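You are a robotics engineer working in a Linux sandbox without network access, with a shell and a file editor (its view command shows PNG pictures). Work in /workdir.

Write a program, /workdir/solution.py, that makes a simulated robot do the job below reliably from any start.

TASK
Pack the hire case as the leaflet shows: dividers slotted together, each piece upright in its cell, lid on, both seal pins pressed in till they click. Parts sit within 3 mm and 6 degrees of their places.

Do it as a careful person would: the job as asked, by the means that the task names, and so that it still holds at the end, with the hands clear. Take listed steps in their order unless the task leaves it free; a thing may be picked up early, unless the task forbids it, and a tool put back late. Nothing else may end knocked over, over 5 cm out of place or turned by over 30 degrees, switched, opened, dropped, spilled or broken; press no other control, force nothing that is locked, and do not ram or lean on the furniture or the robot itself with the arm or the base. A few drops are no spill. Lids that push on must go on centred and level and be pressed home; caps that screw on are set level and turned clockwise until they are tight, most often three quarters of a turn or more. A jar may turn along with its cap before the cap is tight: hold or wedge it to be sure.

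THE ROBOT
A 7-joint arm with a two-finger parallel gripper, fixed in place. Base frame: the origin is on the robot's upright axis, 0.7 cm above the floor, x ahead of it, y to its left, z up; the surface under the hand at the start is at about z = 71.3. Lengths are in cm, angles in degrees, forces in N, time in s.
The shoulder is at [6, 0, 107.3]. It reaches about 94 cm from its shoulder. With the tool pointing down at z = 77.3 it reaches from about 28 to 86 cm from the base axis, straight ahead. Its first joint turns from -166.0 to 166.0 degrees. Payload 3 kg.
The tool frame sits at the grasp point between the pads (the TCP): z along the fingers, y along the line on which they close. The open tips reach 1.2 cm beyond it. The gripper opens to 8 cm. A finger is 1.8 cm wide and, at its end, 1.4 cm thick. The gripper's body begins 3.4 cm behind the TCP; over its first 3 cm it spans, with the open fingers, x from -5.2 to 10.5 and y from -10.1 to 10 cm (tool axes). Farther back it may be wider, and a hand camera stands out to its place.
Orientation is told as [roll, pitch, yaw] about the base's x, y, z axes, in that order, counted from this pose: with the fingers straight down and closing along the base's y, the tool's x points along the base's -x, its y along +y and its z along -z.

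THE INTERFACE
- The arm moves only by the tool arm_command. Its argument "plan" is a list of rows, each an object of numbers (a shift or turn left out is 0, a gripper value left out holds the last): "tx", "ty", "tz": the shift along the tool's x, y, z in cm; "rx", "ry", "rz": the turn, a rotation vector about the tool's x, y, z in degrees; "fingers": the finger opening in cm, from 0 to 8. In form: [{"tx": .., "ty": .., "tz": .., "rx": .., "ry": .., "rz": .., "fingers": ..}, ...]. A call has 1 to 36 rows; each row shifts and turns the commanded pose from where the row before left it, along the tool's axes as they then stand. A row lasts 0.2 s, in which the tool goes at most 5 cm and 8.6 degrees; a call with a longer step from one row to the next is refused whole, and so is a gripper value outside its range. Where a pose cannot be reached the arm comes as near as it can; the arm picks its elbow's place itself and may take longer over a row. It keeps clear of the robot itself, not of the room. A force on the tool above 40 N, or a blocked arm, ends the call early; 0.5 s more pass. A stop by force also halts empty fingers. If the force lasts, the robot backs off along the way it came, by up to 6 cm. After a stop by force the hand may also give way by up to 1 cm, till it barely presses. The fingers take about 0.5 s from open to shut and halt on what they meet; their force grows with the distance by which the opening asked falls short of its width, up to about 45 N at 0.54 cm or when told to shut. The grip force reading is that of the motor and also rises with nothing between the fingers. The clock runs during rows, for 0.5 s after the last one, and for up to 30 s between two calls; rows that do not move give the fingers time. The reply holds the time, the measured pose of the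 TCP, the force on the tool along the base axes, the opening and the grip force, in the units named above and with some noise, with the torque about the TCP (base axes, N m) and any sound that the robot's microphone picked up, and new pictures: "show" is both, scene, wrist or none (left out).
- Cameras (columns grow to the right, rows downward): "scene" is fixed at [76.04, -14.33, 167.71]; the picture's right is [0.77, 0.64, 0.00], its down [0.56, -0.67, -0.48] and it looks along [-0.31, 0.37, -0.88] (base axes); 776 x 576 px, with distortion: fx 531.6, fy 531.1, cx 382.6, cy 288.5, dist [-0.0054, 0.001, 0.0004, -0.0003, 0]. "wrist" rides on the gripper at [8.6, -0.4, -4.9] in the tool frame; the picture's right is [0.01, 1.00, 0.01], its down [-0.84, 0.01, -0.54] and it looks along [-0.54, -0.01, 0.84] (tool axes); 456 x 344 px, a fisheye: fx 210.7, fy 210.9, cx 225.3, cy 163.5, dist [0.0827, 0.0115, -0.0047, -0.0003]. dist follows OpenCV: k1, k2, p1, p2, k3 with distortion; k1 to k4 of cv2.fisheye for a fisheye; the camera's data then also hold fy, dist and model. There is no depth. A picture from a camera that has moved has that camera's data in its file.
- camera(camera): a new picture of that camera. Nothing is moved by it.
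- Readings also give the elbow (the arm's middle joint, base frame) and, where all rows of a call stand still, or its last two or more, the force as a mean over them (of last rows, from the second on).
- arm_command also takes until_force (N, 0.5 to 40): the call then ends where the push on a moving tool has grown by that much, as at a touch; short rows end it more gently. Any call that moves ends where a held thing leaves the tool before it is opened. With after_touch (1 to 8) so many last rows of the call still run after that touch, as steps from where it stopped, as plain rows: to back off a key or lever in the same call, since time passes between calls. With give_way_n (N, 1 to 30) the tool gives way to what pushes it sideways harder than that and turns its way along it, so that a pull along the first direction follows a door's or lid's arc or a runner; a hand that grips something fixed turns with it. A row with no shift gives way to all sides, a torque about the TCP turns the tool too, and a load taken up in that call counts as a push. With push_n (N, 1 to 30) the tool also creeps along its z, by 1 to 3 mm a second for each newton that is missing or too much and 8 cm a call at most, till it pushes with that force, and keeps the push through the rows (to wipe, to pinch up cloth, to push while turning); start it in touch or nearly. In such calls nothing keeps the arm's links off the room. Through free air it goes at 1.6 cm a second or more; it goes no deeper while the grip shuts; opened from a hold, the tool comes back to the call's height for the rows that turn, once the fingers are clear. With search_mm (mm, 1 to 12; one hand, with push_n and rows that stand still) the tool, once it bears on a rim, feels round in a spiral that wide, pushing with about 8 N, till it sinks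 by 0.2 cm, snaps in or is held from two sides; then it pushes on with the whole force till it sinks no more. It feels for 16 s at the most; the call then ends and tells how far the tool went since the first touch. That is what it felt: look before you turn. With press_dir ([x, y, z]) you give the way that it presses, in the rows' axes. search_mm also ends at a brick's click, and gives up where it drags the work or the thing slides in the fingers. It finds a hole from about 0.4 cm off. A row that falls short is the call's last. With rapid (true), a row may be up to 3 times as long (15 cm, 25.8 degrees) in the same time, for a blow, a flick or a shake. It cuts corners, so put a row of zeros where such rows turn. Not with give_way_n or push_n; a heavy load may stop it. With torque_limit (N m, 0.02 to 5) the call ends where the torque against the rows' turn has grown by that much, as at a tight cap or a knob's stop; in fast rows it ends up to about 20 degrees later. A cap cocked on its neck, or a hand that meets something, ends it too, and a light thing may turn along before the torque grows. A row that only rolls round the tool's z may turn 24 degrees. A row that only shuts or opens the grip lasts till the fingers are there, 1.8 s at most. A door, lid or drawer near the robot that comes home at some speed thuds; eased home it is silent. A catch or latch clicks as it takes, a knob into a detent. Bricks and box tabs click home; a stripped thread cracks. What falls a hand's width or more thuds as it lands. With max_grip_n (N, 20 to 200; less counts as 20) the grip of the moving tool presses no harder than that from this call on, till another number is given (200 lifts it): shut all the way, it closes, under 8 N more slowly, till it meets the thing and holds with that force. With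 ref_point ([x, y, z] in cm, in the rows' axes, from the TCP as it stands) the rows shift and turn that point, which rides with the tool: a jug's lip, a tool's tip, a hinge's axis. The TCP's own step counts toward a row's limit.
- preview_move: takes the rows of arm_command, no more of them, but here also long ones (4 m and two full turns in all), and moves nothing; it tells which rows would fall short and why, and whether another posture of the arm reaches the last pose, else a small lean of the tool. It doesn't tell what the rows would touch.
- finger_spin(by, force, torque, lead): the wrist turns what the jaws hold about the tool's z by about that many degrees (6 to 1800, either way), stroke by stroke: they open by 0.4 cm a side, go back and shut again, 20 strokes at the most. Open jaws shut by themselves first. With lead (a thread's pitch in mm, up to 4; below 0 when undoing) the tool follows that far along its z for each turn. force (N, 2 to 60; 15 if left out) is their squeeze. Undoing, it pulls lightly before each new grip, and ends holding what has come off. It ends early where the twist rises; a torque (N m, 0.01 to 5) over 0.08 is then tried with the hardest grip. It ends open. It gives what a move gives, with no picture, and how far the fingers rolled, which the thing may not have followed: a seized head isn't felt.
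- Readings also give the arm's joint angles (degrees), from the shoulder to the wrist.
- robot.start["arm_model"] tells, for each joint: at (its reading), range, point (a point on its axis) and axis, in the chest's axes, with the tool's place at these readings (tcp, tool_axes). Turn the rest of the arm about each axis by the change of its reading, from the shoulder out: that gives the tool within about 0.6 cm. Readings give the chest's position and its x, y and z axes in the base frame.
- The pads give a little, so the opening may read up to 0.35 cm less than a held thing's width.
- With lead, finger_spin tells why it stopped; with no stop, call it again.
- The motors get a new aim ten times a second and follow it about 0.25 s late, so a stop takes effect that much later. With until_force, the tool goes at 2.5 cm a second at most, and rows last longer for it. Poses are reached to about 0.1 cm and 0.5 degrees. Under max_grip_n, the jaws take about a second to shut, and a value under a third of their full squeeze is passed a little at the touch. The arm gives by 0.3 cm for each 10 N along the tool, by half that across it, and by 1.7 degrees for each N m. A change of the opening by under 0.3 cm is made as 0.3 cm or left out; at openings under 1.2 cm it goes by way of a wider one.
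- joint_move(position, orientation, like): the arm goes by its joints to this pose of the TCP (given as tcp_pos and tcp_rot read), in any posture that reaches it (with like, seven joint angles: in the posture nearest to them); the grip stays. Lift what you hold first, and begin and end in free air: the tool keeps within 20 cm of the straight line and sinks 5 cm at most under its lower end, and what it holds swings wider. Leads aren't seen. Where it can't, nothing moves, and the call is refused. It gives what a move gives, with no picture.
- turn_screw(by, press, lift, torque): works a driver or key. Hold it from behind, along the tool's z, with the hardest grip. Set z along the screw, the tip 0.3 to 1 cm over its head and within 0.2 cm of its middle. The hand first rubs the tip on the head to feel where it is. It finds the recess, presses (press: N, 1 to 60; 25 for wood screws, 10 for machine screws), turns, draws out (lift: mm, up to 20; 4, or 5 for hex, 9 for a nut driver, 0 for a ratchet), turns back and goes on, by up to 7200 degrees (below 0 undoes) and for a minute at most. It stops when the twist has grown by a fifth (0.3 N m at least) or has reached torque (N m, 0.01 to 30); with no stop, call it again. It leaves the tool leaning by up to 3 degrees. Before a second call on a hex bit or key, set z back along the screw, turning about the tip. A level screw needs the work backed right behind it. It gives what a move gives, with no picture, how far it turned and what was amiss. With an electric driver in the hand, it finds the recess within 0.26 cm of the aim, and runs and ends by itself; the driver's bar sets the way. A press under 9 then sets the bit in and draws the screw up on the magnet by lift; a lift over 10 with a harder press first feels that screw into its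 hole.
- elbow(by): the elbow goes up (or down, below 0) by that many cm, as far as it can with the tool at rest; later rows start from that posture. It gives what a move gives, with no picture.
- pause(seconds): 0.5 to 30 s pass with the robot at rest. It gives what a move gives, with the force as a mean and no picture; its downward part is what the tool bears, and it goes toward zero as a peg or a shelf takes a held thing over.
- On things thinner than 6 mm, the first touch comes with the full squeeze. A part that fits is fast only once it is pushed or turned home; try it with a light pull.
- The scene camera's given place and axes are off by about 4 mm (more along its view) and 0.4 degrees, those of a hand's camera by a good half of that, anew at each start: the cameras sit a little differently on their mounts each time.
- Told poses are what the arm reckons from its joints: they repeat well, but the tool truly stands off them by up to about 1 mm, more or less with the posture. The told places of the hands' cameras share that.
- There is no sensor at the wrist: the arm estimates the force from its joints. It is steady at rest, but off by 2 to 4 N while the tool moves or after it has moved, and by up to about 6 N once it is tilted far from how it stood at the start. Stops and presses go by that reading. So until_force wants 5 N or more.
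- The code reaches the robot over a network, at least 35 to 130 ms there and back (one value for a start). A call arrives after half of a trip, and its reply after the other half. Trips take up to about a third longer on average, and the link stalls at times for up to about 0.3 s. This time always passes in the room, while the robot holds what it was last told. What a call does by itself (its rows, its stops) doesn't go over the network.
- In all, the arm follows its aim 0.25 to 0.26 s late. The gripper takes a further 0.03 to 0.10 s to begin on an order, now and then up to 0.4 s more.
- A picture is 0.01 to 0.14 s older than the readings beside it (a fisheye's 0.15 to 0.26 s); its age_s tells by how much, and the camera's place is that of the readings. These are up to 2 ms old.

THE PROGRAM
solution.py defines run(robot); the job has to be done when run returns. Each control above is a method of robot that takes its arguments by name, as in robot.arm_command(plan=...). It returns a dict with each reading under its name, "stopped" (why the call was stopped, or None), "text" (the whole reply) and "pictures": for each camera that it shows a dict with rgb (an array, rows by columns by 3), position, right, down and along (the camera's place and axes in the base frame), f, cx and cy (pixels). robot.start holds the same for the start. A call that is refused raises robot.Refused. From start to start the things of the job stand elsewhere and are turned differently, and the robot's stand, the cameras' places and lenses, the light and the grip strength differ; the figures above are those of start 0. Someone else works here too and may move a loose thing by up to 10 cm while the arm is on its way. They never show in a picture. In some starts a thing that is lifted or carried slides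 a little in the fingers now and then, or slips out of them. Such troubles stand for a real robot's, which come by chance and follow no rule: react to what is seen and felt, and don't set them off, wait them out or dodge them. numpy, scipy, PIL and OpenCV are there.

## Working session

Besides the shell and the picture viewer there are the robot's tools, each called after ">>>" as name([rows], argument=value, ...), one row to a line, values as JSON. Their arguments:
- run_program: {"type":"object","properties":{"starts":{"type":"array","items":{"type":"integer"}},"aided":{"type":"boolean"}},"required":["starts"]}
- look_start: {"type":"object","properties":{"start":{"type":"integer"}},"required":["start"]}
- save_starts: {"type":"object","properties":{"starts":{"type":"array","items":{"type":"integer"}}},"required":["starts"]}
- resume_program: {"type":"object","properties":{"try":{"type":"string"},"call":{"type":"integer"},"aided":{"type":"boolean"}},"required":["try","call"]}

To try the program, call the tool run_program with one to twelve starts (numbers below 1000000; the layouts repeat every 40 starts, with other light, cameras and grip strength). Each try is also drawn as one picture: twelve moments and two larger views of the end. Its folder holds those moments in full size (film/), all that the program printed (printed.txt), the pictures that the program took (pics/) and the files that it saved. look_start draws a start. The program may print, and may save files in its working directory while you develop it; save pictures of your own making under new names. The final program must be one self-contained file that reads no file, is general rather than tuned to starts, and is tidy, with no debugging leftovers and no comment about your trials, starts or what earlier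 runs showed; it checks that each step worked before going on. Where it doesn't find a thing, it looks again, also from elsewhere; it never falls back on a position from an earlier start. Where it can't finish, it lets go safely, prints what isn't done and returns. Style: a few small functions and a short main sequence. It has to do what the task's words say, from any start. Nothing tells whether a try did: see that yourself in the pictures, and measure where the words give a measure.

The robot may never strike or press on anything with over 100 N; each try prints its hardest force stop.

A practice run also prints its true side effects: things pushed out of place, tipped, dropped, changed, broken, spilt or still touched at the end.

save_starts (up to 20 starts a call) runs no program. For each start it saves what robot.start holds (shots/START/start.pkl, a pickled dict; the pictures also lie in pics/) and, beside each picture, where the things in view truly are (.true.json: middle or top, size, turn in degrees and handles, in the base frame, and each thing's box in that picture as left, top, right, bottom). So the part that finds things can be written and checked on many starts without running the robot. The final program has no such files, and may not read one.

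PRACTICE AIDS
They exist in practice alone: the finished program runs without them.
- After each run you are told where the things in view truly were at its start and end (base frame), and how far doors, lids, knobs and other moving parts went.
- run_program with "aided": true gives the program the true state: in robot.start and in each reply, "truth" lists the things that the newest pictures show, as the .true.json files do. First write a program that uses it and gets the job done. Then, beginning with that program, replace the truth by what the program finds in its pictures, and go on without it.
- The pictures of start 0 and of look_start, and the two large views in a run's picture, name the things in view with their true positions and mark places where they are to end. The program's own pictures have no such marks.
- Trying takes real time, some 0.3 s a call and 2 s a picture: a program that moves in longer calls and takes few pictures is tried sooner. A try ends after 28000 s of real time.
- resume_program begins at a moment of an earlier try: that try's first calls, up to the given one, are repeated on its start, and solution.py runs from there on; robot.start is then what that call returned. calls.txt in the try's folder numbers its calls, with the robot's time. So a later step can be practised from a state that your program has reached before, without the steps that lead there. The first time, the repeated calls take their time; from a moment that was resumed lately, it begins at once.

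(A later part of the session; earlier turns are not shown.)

```bash
cd /workdir && cat src/g_dividers.py
```

```text
# ---------------------------------------------------------------- step 2: the dividers

DIVIDER_PLACES = [(LONG, 0, 3, 0), (LONG, 0, -3, 0), (SHORT, 0, 0, 90), (SHORT, -6, 0, 90), (SHORT, 6, 0, 90)]
PINCH_FROM_END, SCOOP_FROM_END = 2.25, 0.9
PARKING = np.array([0, -5.5, LID[2]])       # where a divider is stood on the lid


def across(pose, divider):
    return abs(pose.local(divider.pose.p)[1])


def survey_lid(bench):
    """Finds the lid. Returns views of it and the dividers that stand on it."""
    scale, area = bench.scale, bench.store.nudged([0, 18, 0, 0, 0, 90])
    bench.lid = find_lid([bench.look_along(area @ Pose(x * X), 28) for x in (0, -11)], area, scale).pose
    views = [bench.look_along(bench.lid @ Pose(y * Y), 26, period=180) for y in (7, -7)]
    for view in views:
        view.blot(view.clear, bench.lid(scale * handle_solid()))
    top = bench.lid @ Pose(scale * LID[2] * Z)
    return views, list(find_dividers(views, top, (-15, 15), (-10, 10), scale, (0,)))


def survey_store(bench):
    """Finds the lid and the loose dividers. One that is hidden by a fallen one is kept while its board shows."""
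    scale, store = bench.scale, bench.store
    lid_views, fresh = survey_lid(bench)
    views = [bench.look_along(store.nudged([0, y, 0, 0, 0, 90]), 23) for y in (3, -5, -12)]
    kept = [d for d in bench.dividers if not d.fallen and shows_board(views, d, scale)]
    fresh += find_dividers(views, store, (-26, 20), (-17, 17), scale, (0, CLIP_HEIGHT))
    bench.dividers = fresh + [old for old in kept if all(across(old.pose, new) > 1.3 for new in fresh)]
    for _ in range(3):
        spot = spot_fallen(lid_views + views, store, bench.dividers, scale)
        if not spot:
            break
        close = [bench.look_along(spot.nudged([x, 0, 0, 0, 0, yaw]), distance, slant)
                 for x, yaw, distance, slant in ((0, 90, 19, 4), (-6, 0, 21, 35), (6, 180, 21, 35))]
        others = [d for d in bench.dividers if d.fallen or across(spot, d) > 2.5 or any(across(d.pose, old) < 0.4 for old in kept)]
        fallen = fit_fallen(lid_views + views + close, spot, others, scale)
        print("  fallen", fallen.length, bench.case.local(fallen.pose.p), round(lean(fallen.pose)), shows_board(close, fallen, scale))  #D
        if not shows_board(close, replace(fallen, length=0.8 * fallen.length), scale):
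            break
        bench.dividers = others + [fallen]
    if not any(divider.fallen for divider in bench.dividers):
        bench.dividers = fresh
    print("store", bench.case.local(bench.lid.p), [(d.length, *bench.case.local(d.pose.p).round(1).tolist()) for d in bench.dividers], len(fresh))  #D


def shove_cost(bench, frame, x, limit):
    """What it takes to push a divider so far that it can be grasped at x; best away from the case."""
    beyond = abs(x) - limit
    return (beyond > 0.01) * (DETOUR + beyond / 2 + 2 * (x * frame.R[:, 0] @ bench.mat.R[:, 0] > 0))


def pinches(bench, divider):
    """Grasps of the top edge: best near the middle, worst where the fingers can't follow it into the case."""
    scale, end = bench.scale, bench.scale * divider.length / 2
    for x in np.r_[0, np.arange(end - PINCH_FROM_END + 4.2, 0.5, -0.3)]:
        inside = min(x, end - PINCH_FROM_END)
        at_slot = abs(wrap(inside - end, scale * CELL) - scale * WALL) < 1.5
        hindered = at_slot and divider.length == SHORT
        height = scale * DIVIDER_HEIGHT + TIP - (1.2 if hindered else 1.8)
        for side, yaw, slack in product((1, -1), (0, 180), (1.3, 0.7, 0.45)):
            cost = inside / 8 + 2 * hindered + at_slot + 0.3 / slack + 2 * shove_cost(bench, divider.pose, side * x, inside)
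            yield Grasp(divider.pose, Pose(np.array([side * x, 0, height]), hand(yaw, 3)), WALL, slack, cost, divider)


def scoops(bench, divider):
    """Grasps from above that take in both long edges of a fallen divider, in a level frame on its lower one."""
    height, limit = bench.scale * DIVIDER_HEIGHT, bench.scale * divider.length / 2 - SCOOP_FROM_END
    pose = divider.pose.nudged([0, 0, height, 180, 0, 0]) if lean(divider.pose) > 90 else divider.pose
    pose = pose.nudged([0, 0, 0, 0, 0, 180 * (pose.R[2, 1] > 0)])
    rise, span = height * pose.R[2, 2], -height * pose.R[2, 1]
    frame = pose.nudged([0, 0, 0, heading([rise, span]), 0, 0])
    others = frame.local(bench.obstacles(but=divider))
    taken_in = others[(np.abs(others[:, 1] - span / 2) < span / 2 + 0.7) & (others[:, 2] > 0.4), 0]
    for x, side, yaw, slack in product(np.arange(limit + 12, 0, -0.3), (1, -1), (0, 180), (1.4, 0.7)):
        low, high = (frame.local(bench.ground(frame([side * x, y, 0]), 1.1))[2] for y in (-1.3, span + 1.3))
        grip = Pose(np.array([side * x, span / 2, max(low, 0) + TIP + 0.3]), hand(yaw))
        cost = 8 + min(x, limit) / 5 + 0.5 / slack + shove_cost(bench, frame, side * x, limit)
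        if np.all(np.abs(taken_in - side * x) > FINGER_WIDTH / 2 + 0.3) and high - max(low, 0) < 0.2:
            yield Grasp(frame, grip, span + WALL * rise / height, slack, cost, divider)


def shove_divider(bench, grasp, distance):
    """Pushes a divider along its length towards a grasp, so that its end stands out from its neighbours."""
    arm, divider, scale = bench.arm, grasp.thing, bench.scale
    pose = divider.pose.nudged([0, 0, 0, 0, 0, 180 * (divider.pose.local(grasp.pose.p)[0] < 0)])
    x, way, pushes = distance - scale * divider.length / 2 - FINGER_THICKNESS, towards(pose.yaw), []
    for share, y, yaw in product(np.arange(0.2, 1, 0.15), (0, 0.5, -0.5), (90, 270)):
        spot = pose([x, 0, share * DIVIDER_HEIGHT])
        grip = Pose(y * Y + max(0.6, bench.ground(spot)[2] - spot[2] + TIP + 0.3) * Z, hand(yaw))
        pushes.append(Grasp(Pose(spot, turn(pose.yaw * Z)), grip, 0, 0, abs(share - 0.5 - pose.R[2, 2] / 4) + abs(y)))
    push = bench.choose(pushes, 0.3, -0.2, but=divider)
    start = push.pose.shifted(-(distance + 1.4) * way)
    bench.go(bench.above(start, 10), fingers=0)
    if bench.lower(start):
        bench.dividers.remove(divider)
        bench.skim(push.grip.p[2] - 0.6)
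        arm.feel(arm.aim.shifted((distance + 1.4) * way), 8, 0.3)
        print("  shoved", round(distance, 1), pose.local(arm.pose.p) - x * X, arm.reply["ft_force"])  #D
        arm.shift(-0.8 * way, 0.3)
    arm.shift(5 * Z)


def lid_moves(bench, dividers):
    """Grasps of the lid, where it leaves no room for a finger beside one of the dividers."""
    if any(0 < outside(*bench.lid.local(d.pose.p)[:2], bench.scale * LID) < 2.2 for d in dividers if not d.fallen):
        yield from (replace(grasp, cost=grasp.cost + 1.5 * DETOUR) for grasp in lid_grasps(bench.lid, bench.scale))


def slide_lid(bench, grasp):
    """Slides the lid a finger's thickness away from the dividers."""
    bench.go(bench.above(grasp.pose, 11), fingers=grasp.opening)
    bench.take(grasp)
    bench.arm.feel(bench.arm.aim.shifted(FINGER_THICKNESS * bench.mat.R[:, 1] + 0.15 * Z), 8, 0.3)
    bench.release(grasp.slack)


def rest_on_lid(bench, place):
    """Gives the divider in the hand a place on the lid, with either end of the lid as the x axis."""
    frames = [bench.lid.nudged([0, 0, 0, 0, 0, yaw]) @ place for yaw in (0, 180)]
    bench.held = bench.choose([replace(bench.held, frame=frame, slack=1.4) for frame in frames], 0.1, -1)


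def tip_off_handle(bench, side):
    """Nudges the lower edge of a divider that lies on the lid's handle off it, and pushes that edge in until it stands."""
    arm, scale = bench.arm, bench.scale
    astride = min((bench.lid @ Pose((scale * LID[2] + TIP + 0.5) * Z, hand(yaw)) for yaw in (0, 180)), key=strain)
    opening, nudge = scale * DIVIDER_HEIGHT + 0.2, 1.15
    bench.go(astride.shifted(5 * Z), fingers=6.5)
    bench.reach(astride)
    arm.sink(1.0)
    arm.shift(0.75 * Z)
    arm.grip(*np.linspace(6, opening, 5))
    arm.shift(nudge * side, 0.15)
    arm.shift((scale * HANDLE[1] + WALL + 0.1 - opening / 2 - nudge) * side + 0.6 * Z, 0.1)
    arm.shift(0.8 * side, 0.1)
    arm.shift(5 * Z)


def scoop(bench, grasp):
    """Closes the fingers towards the lower edge of a fallen divider, which rights it if it is steep."""
    arm, way = bench.arm, -grasp.frame.R[:, 1]
    bench.go(bench.above(grasp.pose, 12), fingers=grasp.opening)
    bench.reach(grasp.pose)
    bench.skim(0.8 * (grasp.width - 2.7))
    at_rest = arm.force
    for opening in np.r_[np.arange(grasp.width, 0.8, -0.5), 0.5]:
        arm.grip(opening)
        print("    scoop", opening, arm.opening, arm.force - at_rest)  #D
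        if norm(arm.force - at_rest) > 7:
            arm.grip(opening + 0.6, opening + 1.2)
            raise Trouble("a divider is caught")
        if arm.opening > opening + 0.2:
            break
        arm.shift(0.25 * way * (opening > 0.8))


def raise_divider(bench, grasp):
    """Takes a fallen divider to the lid: upright, or by its edges to lean it against the handle."""
    arm, divider, scale = bench.arm, grasp.thing, bench.scale
    scoop(bench, grasp)
    by_edges, up = arm.opening > 1, divider.pose.R[:, 2] @ grasp.frame.R
    width = arm.opening + 0.3 if by_edges else WALL
    arm.close_on(width)
    frame = Pose(divider.pose(scale * DIVIDER_HEIGHT / 2 * Z), grasp.frame.R) if by_edges else grasp.frame
    bench.held = replace(grasp, frame=frame, grip=Pose(frame.local(arm.pose.p) * [1, 0, 1], grasp.grip.R), width=width)
    if not bench.holding():
        raise Trouble("the fingers missed")
    bench.dividers.remove(divider)
    if by_edges:
        rest_on_lid(bench, Pose(scale * (HANDLE[2] + WALL) * Z))
    else:
        rest_on_lid(bench, Pose(scale * PARKING, turn(-25 * (up[2] < 0) * X)))       # upside down, it is to fall flat
    bench.lift()
    side = -np.sign(up[1]) * bench.held.frame.R[:, 1]
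    bench.let_go()
    if by_edges:
        tip_off_handle(bench, side)


def pinch_divider(bench, grasp):
    """Picks up a standing divider after a close look."""
    divider = grasp.thing
    targets = [grasp.frame([0, 0, DIVIDER_HEIGHT]) - aside * facing_away(grasp.frame).R[:, 1] for aside in (7, 2)]
    views = [bench.look_at(target, 19, polar(grasp.pose)[3], 0) for target in targets]
    fit = refine(views, grasp.frame, divider_model(divider.length, bench.scale), (0.15, 0.2, 0, 0, 0, 1), (3, 2))
    print("divider", divider.length, "grasp", grasp.grip.p, grasp.opening, "relook", grasp.frame.local(fit.pose.p), round(fit.support, 2))  #D
    divider.pose = fit.pose
    if fit.support < 0.55 or norm(fit.pose.p - grasp.frame.p) > 0.3:
        raise Trouble("the divider has moved")
    grasp.frame = fit.pose
    bench.go(grasp.pose.shifted(5.5 * Z), fingers=grasp.opening)
    bench.take(grasp)
    bench.dividers.remove(divider)
    with suppress(NoRoom):
        rest_on_lid(bench, Pose(bench.scale * PARKING))
    bench.lift()


def take_divider(bench, length):
    """Gets a divider of this length into the hand, first making room or righting one where that is needed."""
    if not bench.cups:
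        survey_table(bench)
    for _ in range(10):
        survey_store(bench)
        dividers = [divider for divider in bench.dividers if divider.length == length or divider.fallen]
        if not dividers:
            raise Trouble("no such divider is to be seen")
        grasp = bench.choose(chain(lid_moves(bench, dividers), *((scoops if d.fallen else pinches)(bench, d) for d in dividers)), 0.6)
        if not (divider := grasp.thing):
            slide_lid(bench, grasp)
            continue
        beyond = abs(grasp.grip.p[0]) - bench.scale * divider.length / 2 + (SCOOP_FROM_END if divider.fallen else PINCH_FROM_END)
        if divider.fallen or beyond > 0.01: print("  plan", divider.fallen, grasp.grip.p, round(grasp.width, 2), grasp.slack, round(beyond, 1))  #D
        if beyond > 0.01:
            shove_divider(bench, grasp, min(beyond + 1.2, 4.2))
        elif divider.fallen:
            raise_divider(bench, grasp)
        else:
            return pinch_divider(bench, grasp)
    raise Trouble("no divider can be made to stand ready")


def way_in(place, length, scale):
    """A divider's poses on its way past the rim: one corner dips in, moves up to the wall, and the other follows."""
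    corner, rim = scale * length / 2, scale * (RIM[2] - FLOOR)
    steps = ((-0.3, 0.8, 4), (-0.3, -0.5, 4), (0.15, -0.5, 2.5), (0.25, -0.5, 0), (0.05, -0.9, 0))
    return [place.nudged([corner + x, 0, rim + z, 0, tilt, 0]) @ Pose(-corner * X) for x, z, tilt in steps]


def insert_divider(bench, length, x, y, yaw):
    """Lowers the divider in the hand into the case. Returns whether it came to rest with its slots engaged."""
    arm, grip = bench.arm, bench.held.grip
    yaw = min((yaw, yaw + 180), key=lambda angle: strain(bench.at(x, y, FLOOR, angle) @ grip))
    bench.track_case([bench.look_from(Pose(bench.case([0, 0, 17]), bench.at(x, y, 0, yaw).R @ grip.R))])
    place = bench.at(x, y, FLOOR, yaw)
    first, *others = [pose @ grip for pose in way_in(place, length, bench.scale)]
    bench.go(first.shifted(3 * Z))
    bench.lower(first)
    lag = (arm.aim.p - first.p) @ place.R[:, 1] * place.R[:, 1]
    for pose in others:
        arm.feel(pose.shifted(lag), 6, 0.25)
        if arm.reply["stopped"]: print("  caught", place.local(bench.load().p))  #D
    for along in (0.1, -0.2, 0.3, -0.4, 0.2):
        arm.sink(RIM[2])
        print("  down", place.local(bench.load().p), turn_vector(place.R.T @ bench.load().R), arm.opening)  #D
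        if place.local(bench.load().p)[2] < 1.5:
            return True
        arm.shift(0.5 * Z + along * place.R[:, 0], 0.25)
    return False


def bring_divider(bench, length, x, y, yaw):
    take_divider(bench, length)
    if not any(insert_divider(bench, length, x, y, yaw) for _ in range(2)):
        raise Trouble("the divider doesn't go in")
    bench.release()


def divider_is_in(bench, length, x, y, yaw):
    """Looks at a divider's place from above and from the side, and presses it down where it stands proud."""
    model = divider_model(length, bench.scale)
    for _ in range(4):
        top = bench.at(x, y, FLOOR + DIVIDER_HEIGHT, yaw)
        views = [bench.look_along(top.nudged([0, 0, 0, 0, 0, 90]), 19, slant, 180) for slant in (3, 32)]
        bench.track_case(views)
        place = bench.at(x, y, FLOOR, yaw)
        guesses = [place.nudged([0, 0, z, 0, tilt * z, 0]) for z in (0, 0.5, 1, 1.6) for tilt in (0, 5, -5)][2:]
        fit = best_fit(views, guesses, model, (0.2, 0.2, 0.5, 0, 3, 1), (5, 3, 2))
        print("  seen", place.local(fit.pose.p), turn_vector(place.R.T @ fit.pose.R), round(fit.support, 2))  #D
        if fit.support < 0.6:
            return False
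        proud, along = max((place.local(fit.pose(along * X))[2], along) for along in (CELL, -CELL))
        if proud < 0.2:
            return True
        bench.press(top.nudged([along * (lean(fit.pose) > 1.5), 0, 0, 0, 0, 0]), proud, 15)
    raise Trouble("the divider doesn't go home")


def pack_dividers(bench):
    for place in DIVIDER_PLACES:
        persist(bench, bring_divider, divider_is_in, *place)
```

```bash
cd /workdir && cat src/e_bench.py src/f_case.py src/z_main.py
```

```text
# ---------------------------------------------------------------- keeping clear of things

TRAVEL_HEIGHT = 15.0
DETOUR = 20.0       # the cost of a grasp that only serves to move a thing to where it can be taken
STORE = np.array([-27.6, -9.9, 0.0])      # the middle of the dividers' clips, which are part of the mat
TUBES = np.vstack([ring(0.8, z, 12) + [x, -12.1, 0] for x in (-3.38, 3.38) for z in (0.6, 1.2, 1.8, 2.45)])     # so are these
FENCE = np.array([(side * x, y, z) for side, x, y, z in product((1, -1), range(57, 79, 3), range(-36, 45, 3), range(1, 20, 3))
                  if x == 57 or z == 19])       # keeps the hand off the furniture past the table's ends


@dataclass
class Grasp:
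    frame: Pose         # the thing's pose
    grip: Pose          # the tool's pose in that frame
    width: float
    slack: float        # by how much the fingers open wider
    cost: float = 0.0
    thing: object = None

    @property
    def pose(self):
        return self.frame @ self.grip

    @property
    def opening(self):
        return self.width + self.slack


def hand_boxes(opening):
    """The hand as boxes in the tool's frame, by their ranges in x, y and z; the fingers' come first."""
    inner = opening / 2
    finger = [(0.9, FINGER_THICKNESS, (-0.5, TIP)), (1.0, 1.8, (-1.2, -0.5)), (1.1, 2.3, (-2, -1.2)), (1.1, 2.7, (-3.7, -2))]
    boxes = [[(-half, half), sorted([side * inner, side * (inner + thick)]), zs]
             for half, thick, zs in finger for side in (-1, 1)]
    return np.array(boxes + [[(-2.2, 2.2), (-10.1, 10.1), (-5, -3.6)], [(-3.2, 3.2), (-10.1, 10.1), (-11, -5)],
                             [(-5.3, 11.4), (-2.5, 2.5), (-11, -5.1)], [(-5.5, 5.5), (-5.5, 5.5), (-28, -11)]])


def wrist_gap(pose, cloud, ground):
    """How far the wrist and the forearm's end beside it stay off the points and the ground, wherever the elbow is."""
    along, centres = pose.R[:, 2], []
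    for aside in (-18, 18):
        forearm = turn((outward(pose.p) + aside) * Z) @ turn((105 - 1.1 * stretch(pose)) * Y) @ X
        axle = unit(np.cross(forearm, along))
        wrist = pose.p - WRIST_BEHIND * along - WRIST_ASIDE * np.cross(along, axle)
        centres += [wrist, wrist + 11.5 * axle]
    return min(norm(cloud - centre).min(initial=centre[2] - ground) - 5.5 for centre in centres)


def gaps(pose, opening, cloud, ground):
    """How far each finger and the hand's body, which is given extra room, stay off the points and the ground."""
    boxes = hand_boxes(opening)
    points = pose.local(cloud[norm(cloud - pose([0, 0, -8])) < 23])
    out = np.abs(points[:, None] - boxes.mean(2)) - np.ptp(boxes, axis=2) / 2
    lowest = pose.p[2] + np.sum(np.min(boxes * pose.R[2, :, None], 2), 1)
    free = np.minimum(np.min(norm(out.clip(0)) + out.max(2).clip(None, 0), 0, initial=9.0), 4 * (lowest - ground))
    return np.array([free[:8:2].min(), free[1:8:2].min(), min(free[8:].min() - 0.3, wrist_gap(pose, cloud, ground))])


def block_cloud(x, y, z, rows=1.25):
    """Points on the sides and the top of a block that stands round the origin."""
    xs, ys = (np.linspace(-half, half, int(half / 0.3) + 2) for half in (x, y))
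    top = grid(xs, ys, z)
    border = np.vstack([top[0], top[-1], top[:, 0], top[:, -1]])
    return np.vstack([top[::2, ::2].reshape(-1, 3)] + [border - drop * Z for drop in np.arange(0, z, rows)])


def cup_cloud(cup, scale):
    height = cup.kind.height
    rings = [ring(CUP_RADIUS, z, 24) for z in np.linspace(0.5, height, 5)] + [ring(1.0, height, 6)]
    return cup.pose(scale * np.vstack(rings))


class Bench:
    """What is known of the things on the table, and the moves that keep clear of them."""

    def __init__(self, robot):
        self.arm = Arm(robot)
        self.scale = 1.0
        self.mat = self.case = self.leaflet = self.lid = None
        self.dividers, self.cups, self.pins = [], [], []        # the loose ones
        self.packed = set()                     # the kinds and cells of the cups in the case
        self.held = None                        # the grasp of what is in the hand
        self.tried = []                         # the places and tool poses chosen since the last part was packed
        self.last_trouble = "a part isn't seen in its place"

    @property
    def store(self):
        return self.mat @ Pose(self.scale * STORE)

    def obstacles(self, but=None):
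        scale = self.scale
        parts = [self.store(scale * (block_cloud(0.5, 5.8, CLIP_HEIGHT) + x * X)) for x in (CLIP_X, -CLIP_X)]
        parts += [self.mat(FENCE), self.mat(scale * TUBES)]
        parts += [pin(solid) for pin in self.pins for solid in pin_solids(scale)]
        if self.case:
            parts += [self.case(scale * block_cloud(*size)) for size in (RIM, LEDGE, LUG)]
        if self.lid:
            parts += [self.lid(scale * block_cloud(*size)) for size in (LID, HANDLE, (*LUG[:2], TAB_THICKNESS))]
        if self.leaflet:
            width, height = LEAFLET_SIZE
            parts += [self.leaflet(grid(np.arange(-1.5, width + 2) - width / 2, np.arange(height), 0.3).reshape(-1, 3))]
        parts += [d.pose(scale * block_cloud(d.length / 2, WALL / 2, DIVIDER_HEIGHT, 0.32 if d.fallen else 1.25))
                  for d in self.dividers if d is not but]
        cups = self.cups + [Cup(kind, self.at(x, y, FLOOR)) for kind, x, y in self.packed]
        return np.vstack(parts + [cup_cloud(cup, scale) for cup in cups if cup is not but])

    def ground(self, point, margin=0.0):
        return on_ground(point, self.mat, self.scale, margin)

    def at(self, x, y, z=0.0, yaw=0.0):
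        """A pose that is given in the case's frame and in nominal lengths."""
        return self.case.nudged([*self.scale * np.array([x, y, z]), 0, 0, yaw])

    def route(self, pose, lowest=TRAVEL_HEIGHT):
        """The lowest way to the pose on which the hand stays clear."""
        cloud = self.obstacles()
        cloud = cloud[cloud[:, 2] > self.mat.p[2] + lowest - 7]
        for height in self.mat.p[2] + lowest + np.array([0, 5, 10, 16]):
            poses = self.arm.route(pose, height)
            if all(gaps(step, 8, cloud, 0).min() > 1 for step in poses if step.p[2] > height - 0.1):
                break
        return poses

    def unwind(self):
        """Takes the hand up into the open, as far as the joints allow, and gives the arm its usual posture there."""
        in_the_open = from_polar([outward(self.mat.p), 42, self.mat.p[2] + 35, 0, 0, 0])
        for _ in range(6):
            with suppress(OutOfReach):
                self.arm.follow(self.arm.route(in_the_open, self.mat.p[2] + 26))
                break
        self.arm.unwind(in_the_open)
        print("  unwound", self.arm.reply["joint angles"])  #D

    def go(self, pose, fingers=None, lowest=TRAVEL_HEIGHT, show="none"):
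        rest = [pose] * 2 * (show != "none")
        try:
            self.arm.follow(self.route(pose, lowest) + rest, fingers, show)
        except OutOfReach:
            self.unwind()
            self.arm.follow(self.route(pose, lowest) + rest, fingers, show)

    def look_from(self, pose, fingers=None):
        self.go(pose, fingers, show="wrist")
        self.arm.trim()
        return self.arm.view()

    def look_at(self, target, distance, yaw=0, slant=4):
        """A view of the target, with the fingers out of the way; the yaw counts from the arm's heading."""
        cloud, fingers = self.obstacles(), None if self.held else 8
        if self.arm.is_wound_up() and not self.held:
            self.unwind()
        for pose in self.arm.vantages(target, distance, yaw, slant):
            if strain(pose) < 1.2 and gaps(pose, 8, cloud, self.mat.p[2] + 7).min() > 2:
                return self.look_from(pose, fingers)
        return self.look_from(within_reach(Pose(target + 28 * Z, hand(outward(target)))), fingers)

    def look_along(self, frame, distance, slant=4, period=360):
        """A view of a frame's origin with the camera facing along its x or, with a period of 180, against it."""
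        middle = np.mean(YAW_RANGE)
        return self.look_at(frame.p, distance, wrap(frame.yaw - outward(frame.p) - middle, period) + middle, slant)

    def free_spots(self, cloud):
        """Level frames on the mat with room round them, turned every way, and how unhandy each is."""
        for spot in self.mat(self.scale * grid(np.arange(-28, 37, 4), np.arange(-11, 12, 3.6))).reshape(-1, 3):
            room = norm(flat(cloud - spot)).min()
            for yaw in range(0, 360 * (room > 4), 30):
                yield Pose(spot, turn(yaw * Z) @ self.mat.R), 10 / room + abs(norm(flat(spot - SHOULDER)) - 48) / 15

    def choose(self, grasps, room, least=0.05, but=None):
        """The cheapest grasp in reach with the least gap round the hand; less than room counts against it."""
        def effort(grasp):
            pose = grasp.pose
            earlier = [old for place, old in self.tried if norm(place - grasp.frame.p) < 1]
            repeats = sum(norm(pose.p - old.p) + 3 * np.abs(pose.R - old.R).max() < 1 for old in earlier)
            return grasp.cost + strain(pose) + 6 * len(earlier) + 4 * repeats ** 2

        cloud, rated = self.obstacles(but), []
        for cost, grasp in sorted(((effort(grasp), grasp) for grasp in grasps), key=lambda pair: pair[0]):
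            if cost == np.inf or len(rated) >= 12 and cost > rated[11][0]:
                break
            tips = grasp.pose([[0, side * (grasp.opening + FINGER_THICKNESS) / 2, TIP] for side in (1, -1)])
            free = gaps(grasp.pose, grasp.opening, cloud, max(self.ground(tip, 1.3)[2] for tip in tips))
            if free[:2].min() > least and free[2] > 0.05:
                cost += 3 * np.sum(np.maximum(1 - free / room, 0) ** 2)
                rated = sorted(rated + [(cost, grasp)], key=lambda pair: pair[0])
        for _, grasp in rated[:12]:
            if self.arm.can_follow(self.route(grasp.pose)):
                self.tried.append((grasp.frame.p, grasp.pose))
                return grasp
        raise NoRoom("the hand has no room")

    def above(self, pose, height=TRAVEL_HEIGHT):
        return within_reach(pose.shifted((self.mat.p[2] + height - pose.p[2]) * Z))

    def lower(self, pose):
        """Feels its way down to the pose, making up for the arm's lag on the last stretch."""
        arm = self.arm
        if not arm.feel(pose.shifted(2 * Z)):
            return False
        return arm.feel(pose.shifted(0.7 * flat(arm.aim.p - arm.pose.p)), step=0.3)

    def reach(self, pose):
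        if not self.lower(pose) and self.arm.pose.p[2] > pose.p[2] + 0.35:
            raise Trouble("something is in the hand's way")

    def skim(self, depth):
        """Goes deeper, but stays just clear of what the fingertips meet."""
        if depth > 0 and self.arm.sink(depth):
            self.arm.shift(0.17 * Z)

    def take(self, grasp):
        """Goes down on a thing from above and closes on it."""
        arm = self.arm
        self.reach(grasp.pose)
        self.held = grasp
        arm.close_on(grasp.width)
        if not self.holding() or arm.opening > 1.1 * grasp.width + 0.15:
            raise Trouble("the fingers missed")
        error = grasp.pose.inverse() @ arm.pose
        kept = Pose(error.p * [1, 0, 1], turn(turn_vector(error.R) * Y))    # the pads square up the rest
        self.held = replace(grasp, grip=grasp.grip @ kept)

    def draw_in(self, size):
        """Brings a thing that was taken at the mat's edge in over the mat, as far as there is room, and rights it."""
        frame, cloud = self.held.frame, self.obstacles()
        if not -1.8 < past_mat(frame.p, self.mat, self.scale) < 4.5:
            return
        axes = turn(swing(frame.R[:, 2], Z) * (lean(frame) < 45)) @ frame.R
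        steps = [step for step in grid(*[np.arange(-6, 7)] * 2, MAT_THICKNESS).reshape(-1, 3)
                 if all(norm(flat(cloud - frame.p - share * step)).min() > size + 0.4 for share in (0.4, 0.7, 1))]
        costs = [max(past_mat(frame.p + step, self.mat, self.scale) + 2.2, 0) + norm(step) / 5 for step in steps]
        with suppress(NoRoom):
            self.held = self.choose([replace(self.held, frame=Pose(frame.p + step, axes), cost=cost)
                                     for step, cost in zip(steps, costs)], 1.0)
            print("  drawn in", self.case.R.T @ (self.held.frame.p - frame.p))  #D
            self.arm.feel(self.arm.aim.shifted(1.4 * Z))
            self.arm.feel(self.held.pose.shifted(0.8 * Z))

    def lift(self):
        """Raises what was taken, but lets go of it where it is caught on something."""
        if not self.arm.feel(within_reach(self.arm.aim.shifted(3 * Z)), 8):
            self.release(self.held.slack)
            raise Trouble("a part is caught")

    def holding(self):
        return self.arm.opening > squeeze(self.held.width) + 0.1 and "left the tool" not in self.arm.reply["text"]

    def load(self):
        """The pose of the thing in the hand."""
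        return self.arm.pose @ self.held.grip.inverse()

    def set_down(self, place, gap=0.4, force=6, beyond=0.8):
        """Lowers the thing in the hand until it rests. Returns how far over its place that is."""
        if self.lower((place @ self.held.grip).shifted(gap * Z)):
            self.arm.sink(gap + beyond, force, 0.15)
        print("  down", place.local(self.load().p), turn_vector(place.R.T @ self.load().R), self.arm.opening)  #D
        return self.load().p[2] - place.p[2]

    def seat(self, place, tolerance):
        """Lowers the thing in the hand into a close fit, trying a little to each side. Returns whether it went in."""
        for aside in (0 * X, 0.2 * X, -0.2 * X, 0.2 * Y, -0.2 * Y):
            if self.set_down(place @ Pose(aside), gap=1.6, force=12, beyond=0.2) < tolerance:
                return True
            self.arm.shift(1.5 * Z)
        return False

    def release(self, slack=1.2):
        width, self.held = max(self.held.width, self.arm.opening), None
        self.arm.grip(width + min(slack, 0.4), width + slack)
        self.arm.shift(3 * Z)

    def let_go(self):
        """Puts what is still in the hand down at its grasp's frame, and raises the hand."""
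        if self.held and self.holding() and norm(self.arm.pose.p - self.held.pose.p) > 0.5:
            self.go(self.above(self.held.pose, 12))
            self.set_down(self.held.frame, 1.2)
        if self.held:
            self.release(self.held.slack)
        self.go(self.above(self.arm.aim, max(TRAVEL_HEIGHT, self.arm.aim.p[2] - self.mat.p[2])))

    def put_aside(self, then):
        """Sets the thing in the hand down on a free spot with room for one of the next grasps, whose frame tells its attitude."""
        def hindrance(pose):
            return min(strain(pose), 10) + 10 * (gaps(pose, held.opening, cloud, self.mat.p[2])[2] < 0.1)

        held, cloud = replace(self.held, slack=1.6), self.obstacles()
        places = [(spot @ then[0].frame, cost) for spot, cost in self.free_spots(cloud)]
        places = [(at, cost + hindrance(at @ held.grip)) for at, cost in places]
        place = self.choose([replace(grasp, frame=at, cost=grasp.cost + cost) for at, cost in places for grasp in then], 2).frame
        self.tried.pop()
        turns = {by: Pose(place.p, turn(by * Z) @ place.R) for by in range(-180, 180, 15)}
        self.held = self.choose([replace(held, frame=at, cost=abs(by) / 15) for by, at in turns.items()], 0.1, -1)
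        print("  aside", self.case.local(self.held.frame.p), polar(self.held.pose).round())  #D
        place = self.held.frame
        self.lift()
        self.let_go()
        return place

    def press(self, spot, proud, force):
        """Presses a thing that stands proud down to the spot with shut fingers. Returns what is left, and any sound."""
        arm = self.arm
        home = min((spot @ Pose(TIP * Z, hand(yaw)) for yaw in (0, 180)), key=strain)
        self.go(home.shifted((proud + 4) * Z), fingers=0)
        self.lower(home.shifted((proud + 0.6) * Z))
        arm.sink(proud + 2, force, 0.15)
        left, sound = arm.pose.p[2] - home.p[2], str(arm.reply.get("heard"))
        print("  pressed", home.local(arm.pose.p), sound)  #D
        arm.shift(4 * Z)
        return left, sound

    def track_case(self, views):
        """Updates the case's pose; where the views don't show it at its place, looks for it from higher up."""
        model = case_model(self.scale)
        fit = refine(views, self.case, model, (0.3, 0.3, 0, 0, 0, 1), (5, 3, 2))
        if norm(fit.pose.p - self.case.p) > 0.12 or fit.support < 0.6: print("  track", self.case.local(fit.pose.p), round(fit.pose.yaw - self.case.yaw, 2), round(fit.support, 2))  #D
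        if fit.support < 0.55:
            views = [self.look_at(self.case.p, 36), self.look_at(self.case.p, 28, 90)]
            fit = best_fit(views, [self.case, spot_case(views, self.case)], model, (1, 1, 0, 0, 0, 3), (8, 5, 3, 2))
            print("  track again", self.case.local(fit.pose.p), round(fit.pose.yaw - self.case.yaw, 2), round(fit.support, 2))  #D
        if fit.support < 0.4:
            raise Trouble("the case isn't to be seen")
        self.case = fit.pose


# ---------------------------------------------------------------- step 1: the case

MOUNT_DOUBT = (0.2, 0.2, 0.3, 0.3, 0.3, 0.3)


def locate_mat(bench):
    """Finds the mat in the scene camera's picture or, failing that, in views from the hand."""
    arm = bench.arm
    scene = View(arm.robot.camera(camera="scene")["pictures"]["scene"])
    views = [scene]
    for azimuth in (60, 20, -20, -60):
        bench.mat = spot_mat(views, ROUGH_WORK_HEIGHT)
        if bench.mat:
            return scene
        high = from_polar([azimuth, 50, ROUGH_WORK_HEIGHT + 40, 0, 0, 0])
        arm.follow(arm.route(high, high.p[2]) + [high] * 2, show="wrist")
        views.append(arm.view())
    raise Trouble("the mat isn't to be seen")


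def fit_case(views, near):
    """The case's pose and scale, or None. A good fit also sets the hand camera's mount right."""
    for rise in (0, 1.5, -1.5):
        guess = spot_case(views, near.shifted(rise * Z))
        fit = refine(views, guess, case_model(1), (1, 1, 2, 0, 0, 3, 0.04, *MOUNT_DOUBT), (8, 8, 5, 3, 2))
        print("case", fit.pose.p, fit.growth, fit.support, views[0].mount)  #D
        if fit.support > 0.6:
            return fit
        views[0].mount[:] = 0
    return None


def measure_case(bench):
    """Measures the case from all sides, and the mat and the leaflet with it. Returns the views of the case."""
    scene = locate_mat(bench)
    for aside in (0, -20, 10):
        views = [bench.look_at(bench.mat.p, 40, aside, 12)]
        bench.mat = spot_mat([scene, *views], ROUGH_WORK_HEIGHT) or bench.mat
        rough = spot_case(views, bench.mat)
        behind = [scene, *views] + [bench.look_at(bench.mat([12 * side, 26, 8]), 40, 25 * side, 40) for side in (1, -1)]
        bench.leaflet = find_leaflet(behind, bench.mat)
        for distance, yaw, slant in ((27, -90, 5), (24, 0, 20), (27, 90, 5), (24, 170, 20)):
            views.append(bench.look_at(rough([0, 0, 4]), distance, yaw + aside, slant))
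        if fit := fit_case(views, rough):
            bench.case, bench.scale = fit.pose, fit.growth
            bench.mat = fit_mat(views, bench.mat.shifted((fit.pose.p - bench.mat.p) * Z), bench.scale)
            bench.leaflet = find_leaflet(behind, bench.mat)
            return views + [bench.look_at(fit.pose([13 * side, 0, 4]), 15, -90 * side) for side in (-1, 1)]
    raise Trouble("the case isn't to be seen")


def feel_floor(bench):
    """Touches the case's floor. Returns how much higher it is than it looked."""
    arm = bench.arm
    bench.go(Pose(bench.case([0, 0, 8]), hand(outward(bench.case.p))), fingers=0)
    if arm.sink(5.5, step=0.5) or not arm.sink(2.5, step=0.12):
        raise Trouble("the case's floor isn't where it seemed to be")
    rise = arm.pose.p[2] - TIP - FLOOR - bench.case.p[2]
    print("floor", rise, arm.reply["ft_force"])  #D
    arm.shift(7 * Z, 1.5)
    return rise


def study_table(bench):
    """Finds everything on the table, and sets the measures right by a touch once nothing can roll off."""
    views = measure_case(bench)
    survey_table(bench)
    secure_pins(bench)
    rise = feel_floor(bench) * Z
    fit = refine(views, bench.case.shifted(rise), case_model(bench.scale), (0.3, 0.3, 0, 0, 0, 1, 0.01, *MOUNT_DOUBT), (3, 2, 2))
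    bench.case, bench.mat, bench.scale = fit.pose, bench.mat.shifted(rise), bench.scale * fit.growth
    print("case", bench.case.p, bench.scale, fit.support, bench.arm.mount, "mat", bench.case.local(bench.mat.p), "leaflet", bench.case.local(bench.leaflet.p))  #D
    _pk.dump((bench.case.p, bench.case.R, bench.scale, bench.arm.mount), open("cal.pkl", "wb")); _pk.dump((bench.mat.p, bench.mat.R, bench.leaflet.p, bench.leaflet.R), open("cal2.pkl", "wb"))  #D


# ---------------------------------------------------------------- the job

def persist(bench, bring, is_in, *place, tries=10):
    """Brings a part to its place until it is seen to be there. After trouble, it looks at everything afresh."""
    trouble = None
    for _ in range(tries):
        try:
            if trouble:
                bench.let_go()
            else:
                bring(bench, *place)
            if is_in(bench, *place):
                return bench.tried.clear()
            trouble = None
        except Trouble as error:
            print("TROUBLE", error)  #D
            trouble = bench.last_trouble = error
        bench.cups = []
    raise Trouble(bench.last_trouble)


def withdraw(bench):
    """Leaves the hand empty and clear of the work."""
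    for _ in range(3):
        with suppress(Trouble):
            bench.let_go()
            return bench.go(bench.above(bench.arm.aim, 25))


def run(robot):
    bench = Bench(robot)
    steps = {"finding the parts": study_table, "dividers": pack_dividers, "pieces": pack_cups,
             "lid": close_case, "seal pins": seal_case}
    try:
        for name, step in list(steps.items()):
            step(bench)
            del steps[name]
        print("The case is packed and sealed.")
    except Trouble as trouble:
        print(f"Stopped because {trouble}. Not done: {', '.join(steps)}.")
    if bench.mat:
        bench.let_go(); bench.case and bench.look_at(bench.case([0, 0, 4]), 30)  #D
        withdraw(bench)
```

```bash
cd /workdir && cat src/d_parts.py src/i_lid.py
```

```text
# ---------------------------------------------------------------- finding dividers, lid and pins

LONG, SHORT, DIVIDER_HEIGHT = 23.4, 17.4, 3.85
CLIP_X, CLIP_HEIGHT = 7.0, 1.3
LID = np.array([12.62, 9.6, 3.75])
HANDLE = np.array([2.55, 0.6, 5.95])
TAB_THICKNESS, TAB_HOLE_RADIUS = 0.6, 0.5
HEAD_RADIUS, HEAD_HEIGHT, SHANK_RADIUS, SHANK_LENGTH = 1.03, 1.55, 0.39, 2.3


@dataclass(eq=False)
class Divider:
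    length: float
    pose: Pose          # at the middle of its lower edge, with x along it
    fallen: bool = False


def divider_model(length, scale):
    x, z = scale * length / 2, scale * DIVIDER_HEIGHT
    top = edges_along([[-x, 0, z], [x, 0, z]], 0.5)
    ends = both_ends(edges_along([[x, -0.06, z], [x, 0.06, z]], 0.04))
    return lambda view, pose: [(top, stripe(TAN, WALL)), (ends, more(TAN))]


def divider_solid(length, scale):
    return scale * box_corners((-length / 2, length / 2), (-WALL / 2, WALL / 2), (0, DIVIDER_HEIGHT))


def face_points(length, scale, count=89):
    """Points spread evenly over a divider's face."""
    share = (np.arange(count) + 0.5) / count
    return scale * np.c_[length * (share - 0.5), 0 * share, DIVIDER_HEIGHT * (share * count * 0.618 % 1)]


def brownness(view):
    """1 where the picture shows the dividers' board, -1 where it shows something else, 0 where it can't tell."""
    warmth = np.log(np.exp(view.colour) - 6) @ np.float32([1, -0.8, -0.2])
    warmth -= np.percentile(warmth[view.clear > 0], 60)
    return np.clip((warmth - 0.18) / 0.08, -1, 1) * (warmth < 0.9) * view.clear


def shows_board(views, divider, scale):
    """Whether the views show board all along a divider's face."""
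    quarters = divider.pose(face_points(divider.length, scale, 144)).reshape(4, -1, 3)
    seen = np.hstack([sample(brownness(view), view.project(quarters)) for view in views])
    return np.all(np.sum(seen > 0.3, 1) > 0.76 * np.maximum(np.sum(np.abs(seen) > 0.3, 1), 36))


def streaks(view, points):
    """A plan view of thin, bright, brown lines."""
    tan, pixels = view.colour @ TAN, view.project(points)
    dimmed = np.minimum(tan, np.percentile(tan[view.clear > 0], 30) + cv2.blur(brownness(view), (3, 3)) + 1)
    image = cv2.GaussianBlur(sample(cv2.blur(dimmed, (3, 3)), pixels), (0, 0), 0.6)
    return np.ma.array(np.tanh(cv2.morphologyEx(image, cv2.MORPH_TOPHAT, np.ones((9, 9))) / 0.35), mask=~view.shows(pixels))


def best_line(points, area):
    """The level line with the most points on it, as a pose."""
    bins = np.arange(-30, 30, 0.1)
    frames = [area.nudged([0, 0, 0, 0, 0, yaw]) for yaw in np.arange(-90, 90, 0.5)]
    votes = np.array([np.histogram(frame.local(points)[:, 1], len(bins), (-30.05, 29.95))[0] for frame in frames])
    row, column = np.unravel_index(ndimage.gaussian_filter1d(votes * 1.0, 1).argmax(), votes.shape)
    return frames[row].nudged([0, bins[column], 0, 0, 0, 0])


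def find_dividers(views, area, xs, ys, scale, rests):
    """The upright dividers in a range round a pose, by their top edges. Either end rests at one of the given heights."""
    points = area(grid(np.arange(*xs, 0.1), np.arange(*ys, 0.1), scale * DIVIDER_HEIGHT))
    image = np.ma.stack([streaks(view, points) for view in views]).mean(0).filled(0)
    bright = points[(image > 0.15) & (image > 1.2 * cv2.blur(image, (7, 7)))]
    seats = [((a + b) / 2, heading([2 * CLIP_X, a - b])) for a, b in product(rests, repeat=2)]
    for _ in range(8):
        line = best_line(bright, area)
        x, y, _ = line.local(bright).T
        run = np.sort(x[np.abs(y) < 0.2])
        run = max(np.split(run, np.nonzero(np.diff(run) > 1.3)[0] + 1), key=len)
        bright = bright[np.abs(y) > 0.7]
        for length in (LONG, SHORT) * int(len(run) > 70 and np.ptp(run) > 0.7 * SHORT):
            middles = np.linspace(run[0] + scale * length / 2, run[-1] - scale * length / 2, 3)[[1, 0, 2]]
            guesses = [line.nudged([x, 0, z, 0, tilt, 0]) for z, tilt in seats for x in middles]
            fit = best_fit(views, guesses, divider_model(length, scale), (1, 0.3, 0, 0, 0, 1), (5, 3, 2))
            if fit.support > 0.48 and shows_board(views, Divider(length, fit.pose), scale):
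                yield Divider(length, fit.pose)
                break


def unexplained(view, dividers, scale):
    """The brownness of a picture without the board that belongs to the known dividers."""
    brown, mask = brownness(view), np.ones_like(view.clear)
    for divider in dividers:
        for x in (np.arange(8) - 3.5) * divider.length / 8:
            view.blot(mask, divider.pose(divider_solid(divider.length / 8, scale) + scale * x * X))
    return np.minimum(brown, cv2.erode(mask, np.ones((7, 7))))


def spot_fallen(views, area, known, scale):
    """Roughly where a divider lies that isn't one of the known ones, or None."""
    def shape(x, y):
        out = outside(x, y, (scale * SHORT / 2, 1.0))
        return np.where(out < 0, 1.0, -0.05 * (out < 2))

    points = grid(np.arange(-30, 15, 0.4), np.arange(-14, 36, 0.4), 3.0)
    images = [sample(unexplained(view, known, scale).clip(0), view.project(area(points))) for view in views]
    score, pose = match_shape(np.sort(images, 0)[-2], points, shape, 12, range(0, 180, 3))
    if score > 0.15: print("  stray score", round(float(score), 2))  #D
    return area @ pose if score > 0.25 else None


def slot_contrast(views, pose, length, scale):
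    """How plainly the slots show: in a long divider's upper half, or in a short one's lower half."""
    xs, zs = ((-CELL, 0, CELL), np.arange(2.5, 3.6, 0.2)) if length == LONG else ((-3, 3), np.arange(0.3, 1.4, 0.2))
    points = pose(scale * grid(np.add.outer(xs, np.arange(-0.9, 1, 0.1)).ravel(), zs)[..., [0, 2, 1]])
    strips = [sample(view.colour, view.project(points)).reshape(len(zs), len(xs), -1, 3) for view in views]
    return np.sum(np.std(np.median(strips, 1), 2))


def fit_fallen(views, middle, known, scale):
    """The divider, in any attitude, that covers the most unexplained board and the least else, and lies low."""
    browns = [cv2.blur(unexplained(view, known, scale), (3, 3)) for view in views]
    down = -scale * DIVIDER_HEIGHT / 2 * Z

    def attitudes(steps):
        return middle(steps[..., :3]), middle.R @ Rotation.from_euler("xyz", steps[..., 3:], degrees=True).as_matrix()

    def cover(length, steps):
        places, axes = attitudes(steps)
        points, total = places[:, None] + (face_points(length, scale) + down) @ axes.transpose(0, 2, 1), 0
        for view, brown in zip(views, browns):
            rays = (points - view.camera.p) @ axes
            areas = length * np.abs(rays) @ [0, DIVIDER_HEIGHT, WALL / 2] / norm(rays) ** 3
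            total = total + np.sum(areas * sample(brown, view.project(points)), 1)
        return total * (1 - 0.03 * steps[:, 2])

    _, step, length = max(((*maximise(partial(cover, length), (2, 1.5, 1.5, 60, 2, 3), 3000, 20), length)
                           for length in (LONG, SHORT)), key=lambda found: found[0])
    pose = Pose(*attitudes(step))
    ways = [pose.nudged([0, 0, 0, roll, 0, 0]) @ Pose(down) for roll in (0, 180)]
    return Divider(length, max(ways, key=lambda way: slot_contrast(views, way, length, scale)), fallen=True)


def handle_solid():
    return np.vstack([rectangle(*HANDLE), rectangle(*HANDLE[:2], LID[2] + 0.1)])


def lid_model(scale):
    top = scale * edges_along(rectangle(*LID), 1.0)
    tabs = scale * np.vstack([lug_edges(TAB_THICKNESS), hole_edges(TAB_HOLE_RADIUS, TAB_THICKNESS)[:, ::-1]])

    def model(view, pose):
        return [(top, differs), (silhouette(view, pose, [scale * handle_solid()], 0.35), differs),
                (unhidden(view, pose, tabs, [pose(scale * rectangle(*LID))]), more(LIGHT + BLUE))]
    return model


def edginess(views, points):
    """A plan view of the edges that the pictures agree on."""
    def feature(colours, shown):
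        smooth = cv2.GaussianBlur(colours, (0, 0), 0.8)
        return np.tanh(norm(np.hypot(*np.gradient(smooth, axis=(0, 1)))) / 0.06)
    return plan_view(views, points, feature)


def find_lid(views, area, scale):
    """The lid within about 15 cm of a pose: a plain rectangle with the handle in its middle."""
    def shape(x, y):
        out, handle = outside(x, y, scale * LID), outside(x, y, scale * HANDLE)
        return np.select([handle < 0.3, handle < 1, out < -0.6, out < 0.3], [3.0, 0.0, -0.25, 1.0])

    points = area.p + grid(*[np.arange(-26, 26, 0.25)] * 2, scale * LID[2])
    pose = match_shape(edginess(views, points), points, shape, 17, np.arange(0, 180, 2))[1]
    return refine(views, pose.shifted(-scale * LID[2] * Z), lid_model(scale), (0.5, 0.5, 0.2, 1, 1, 2), (6, 4, 2, 2))


def pin_solids(scale):
    """The pin's frame lies under its head, with z away from its tip."""
    head = [ring(HEAD_RADIUS), ring(HEAD_RADIUS, HEAD_HEIGHT - 0.24), ring(HEAD_RADIUS - 0.24, HEAD_HEIGHT)]
    shank = [ring(SHANK_RADIUS), ring(SHANK_RADIUS, 0.28 - SHANK_LENGTH), ring(0.2, -SHANK_LENGTH)]
    return [scale * np.vstack(head), scale * np.vstack(shank)]


def pin_model(scale):
    return lambda view, pose: [(silhouette(view, pose, pin_solids(scale), 0.2), more(RED))]


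def head_model(scale):
    return lambda view, pose: [(silhouette(view, pose, pin_solids(scale)[:1], 0.2), more(RED))]


def red_spots(views, points):
    """The points of a level grid at which the pictures agree on something red, reddest first."""
    def redness(colours, shown):
        return np.clip(colours @ RED - np.median(colours[shown] @ RED) - 0.15, 0, 0.6)

    image = cv2.GaussianBlur(plan_view(views, points, redness), (0, 0), 1.2)
    peaks = (image == ndimage.maximum_filter(image, 7)) & (image > 0.15)
    return points[peaks][np.argsort(-image[peaks])]


def fit_pin(views, head, mat, scale):
    """The best fit of a pin with its head near the point. It lies, sloping on the mat's edge, or stands on its head."""
    uneven = abs(past_mat(head, mat, scale)) < 3
    below, model = on_ground(head, mat, scale), pin_model(scale)
    guesses = [lying(below + scale * Z - 0.6 * towards(yaw), yaw) for yaw in range(0, 360, 30)]
    fits = [best_fit(views, guesses, model, (0.15 * uneven, 0.6, 0.6, 20, 10 * uneven), (6, 4, 2)),
            refine(views, Pose(below + scale * HEAD_HEIGHT * Z, turn(180 * X)), model, (0.6, 0.6), (6, 4, 2))]
    return max(fits, key=lambda fit: fit.support)


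# ---------------------------------------------------------------- step 4: the lid

LID_DOUBT = (0.3, 0.3, 0.3, 2, 2, 1)


def lid_grasps(lid, scale):
    """Grasps of the handle by its sides or, less good, by its ends."""
    for yaw, pitch in product((0, 90, 180, 270), (3, 12, -12, 24, 36)):
        grip = Pose((scale * (LID[2] + 0.5) + TIP) * Z, hand(yaw, pitch))
        by_ends = yaw in (90, 270)
        yield Grasp(lid, grip, 2 * scale * HANDLE[0 if by_ends else 1], 2.4, abs(pitch) / 12 + 4 * by_ends)


def take_lid(bench):
    """Lifts the lid by its handle, first drawing its tab out from under the case's ledge."""
    arm, scale = bench.arm, bench.scale
    area = Pose(flat(bench.lid.p) + bench.mat.p[2] * Z)
    views = [bench.look_at(area([0, 0, 4]), distance, yaw) for distance, yaw in ((32, 70), (25, 0))]
    fit = find_lid(views, area, scale)
    print("lid", bench.case.local(fit.pose.p), round(wrap(fit.pose.yaw - bench.case.yaw, 180)), round(lean(fit.pose), 1), round(fit.support, 2))  #D
    if fit.support < 0.4:
        raise Trouble("the lid isn't to be seen")
    bench.lid = fit.pose
    grasp = bench.choose(lid_grasps(fit.pose, scale), 0.3)
    views.append(bench.look_from(bench.above(grasp.pose, 15), fingers=8))
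    fit = refine(views, fit.pose, lid_model(scale), (0.3, 0.3, 0.1, 0.5, 0.5, 1), (3, 2))
    if refine(views[-1:], fit.pose, lid_model(scale), (0.1, 0.1), (2,)).support < 0.4:
        raise Trouble("the lid has moved")
    bench.go(bench.above(grasp.pose, 11), fingers=grasp.opening)
    bench.take(replace(grasp, frame=fit.pose))
    for step in (0.8 * Z, 3 * unit(flat(fit.pose.p - bench.case.p)), 4 * Z):
        arm.feel(within_reach(arm.aim.shifted(step)), 10)
    bench.go(bench.above(arm.aim, 20))


def bring_lid(bench):
    bench.track_case([bench.look_at(bench.case([0, 0, 4]), 22, yaw) for yaw in (-80, 80)])
    take_lid(bench)
    places = [bench.at(0, 0, LEDGE[2], yaw) for yaw in (0, 180)]
    place = min(places, key=lambda place: abs(wrap(place.yaw - bench.load().yaw)) / 90 + strain(place @ bench.held.grip))
    bench.go((place @ bench.held.grip).shifted(7 * Z), lowest=20)
    if not bench.seat(place, 0.7):
        raise Trouble("the lid doesn't go on")
    bench.release(2.4)


def lid_is_on(bench):
    place = bench.at(0, 0, LEDGE[2])
    views = [bench.look_at(bench.case([0, 0, 6]), 22, yaw) for yaw in (90, 0)]
    fit = refine(views, place, lid_model(bench.scale), LID_DOUBT, (5, 3, 2))
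    print("  lid on", place.local(fit.pose.p), turn_vector(place.R.T @ fit.pose.R), round(fit.support, 2))  #D
    if fit.support > 0.55:
        bench.lid = fit.pose
    return fit.support > 0.55 and norm(fit.pose.p - place.p) < 0.5 and lean(fit.pose) < 1.8


def close_case(bench):
    persist(bench, bring_lid, lid_is_on)
```

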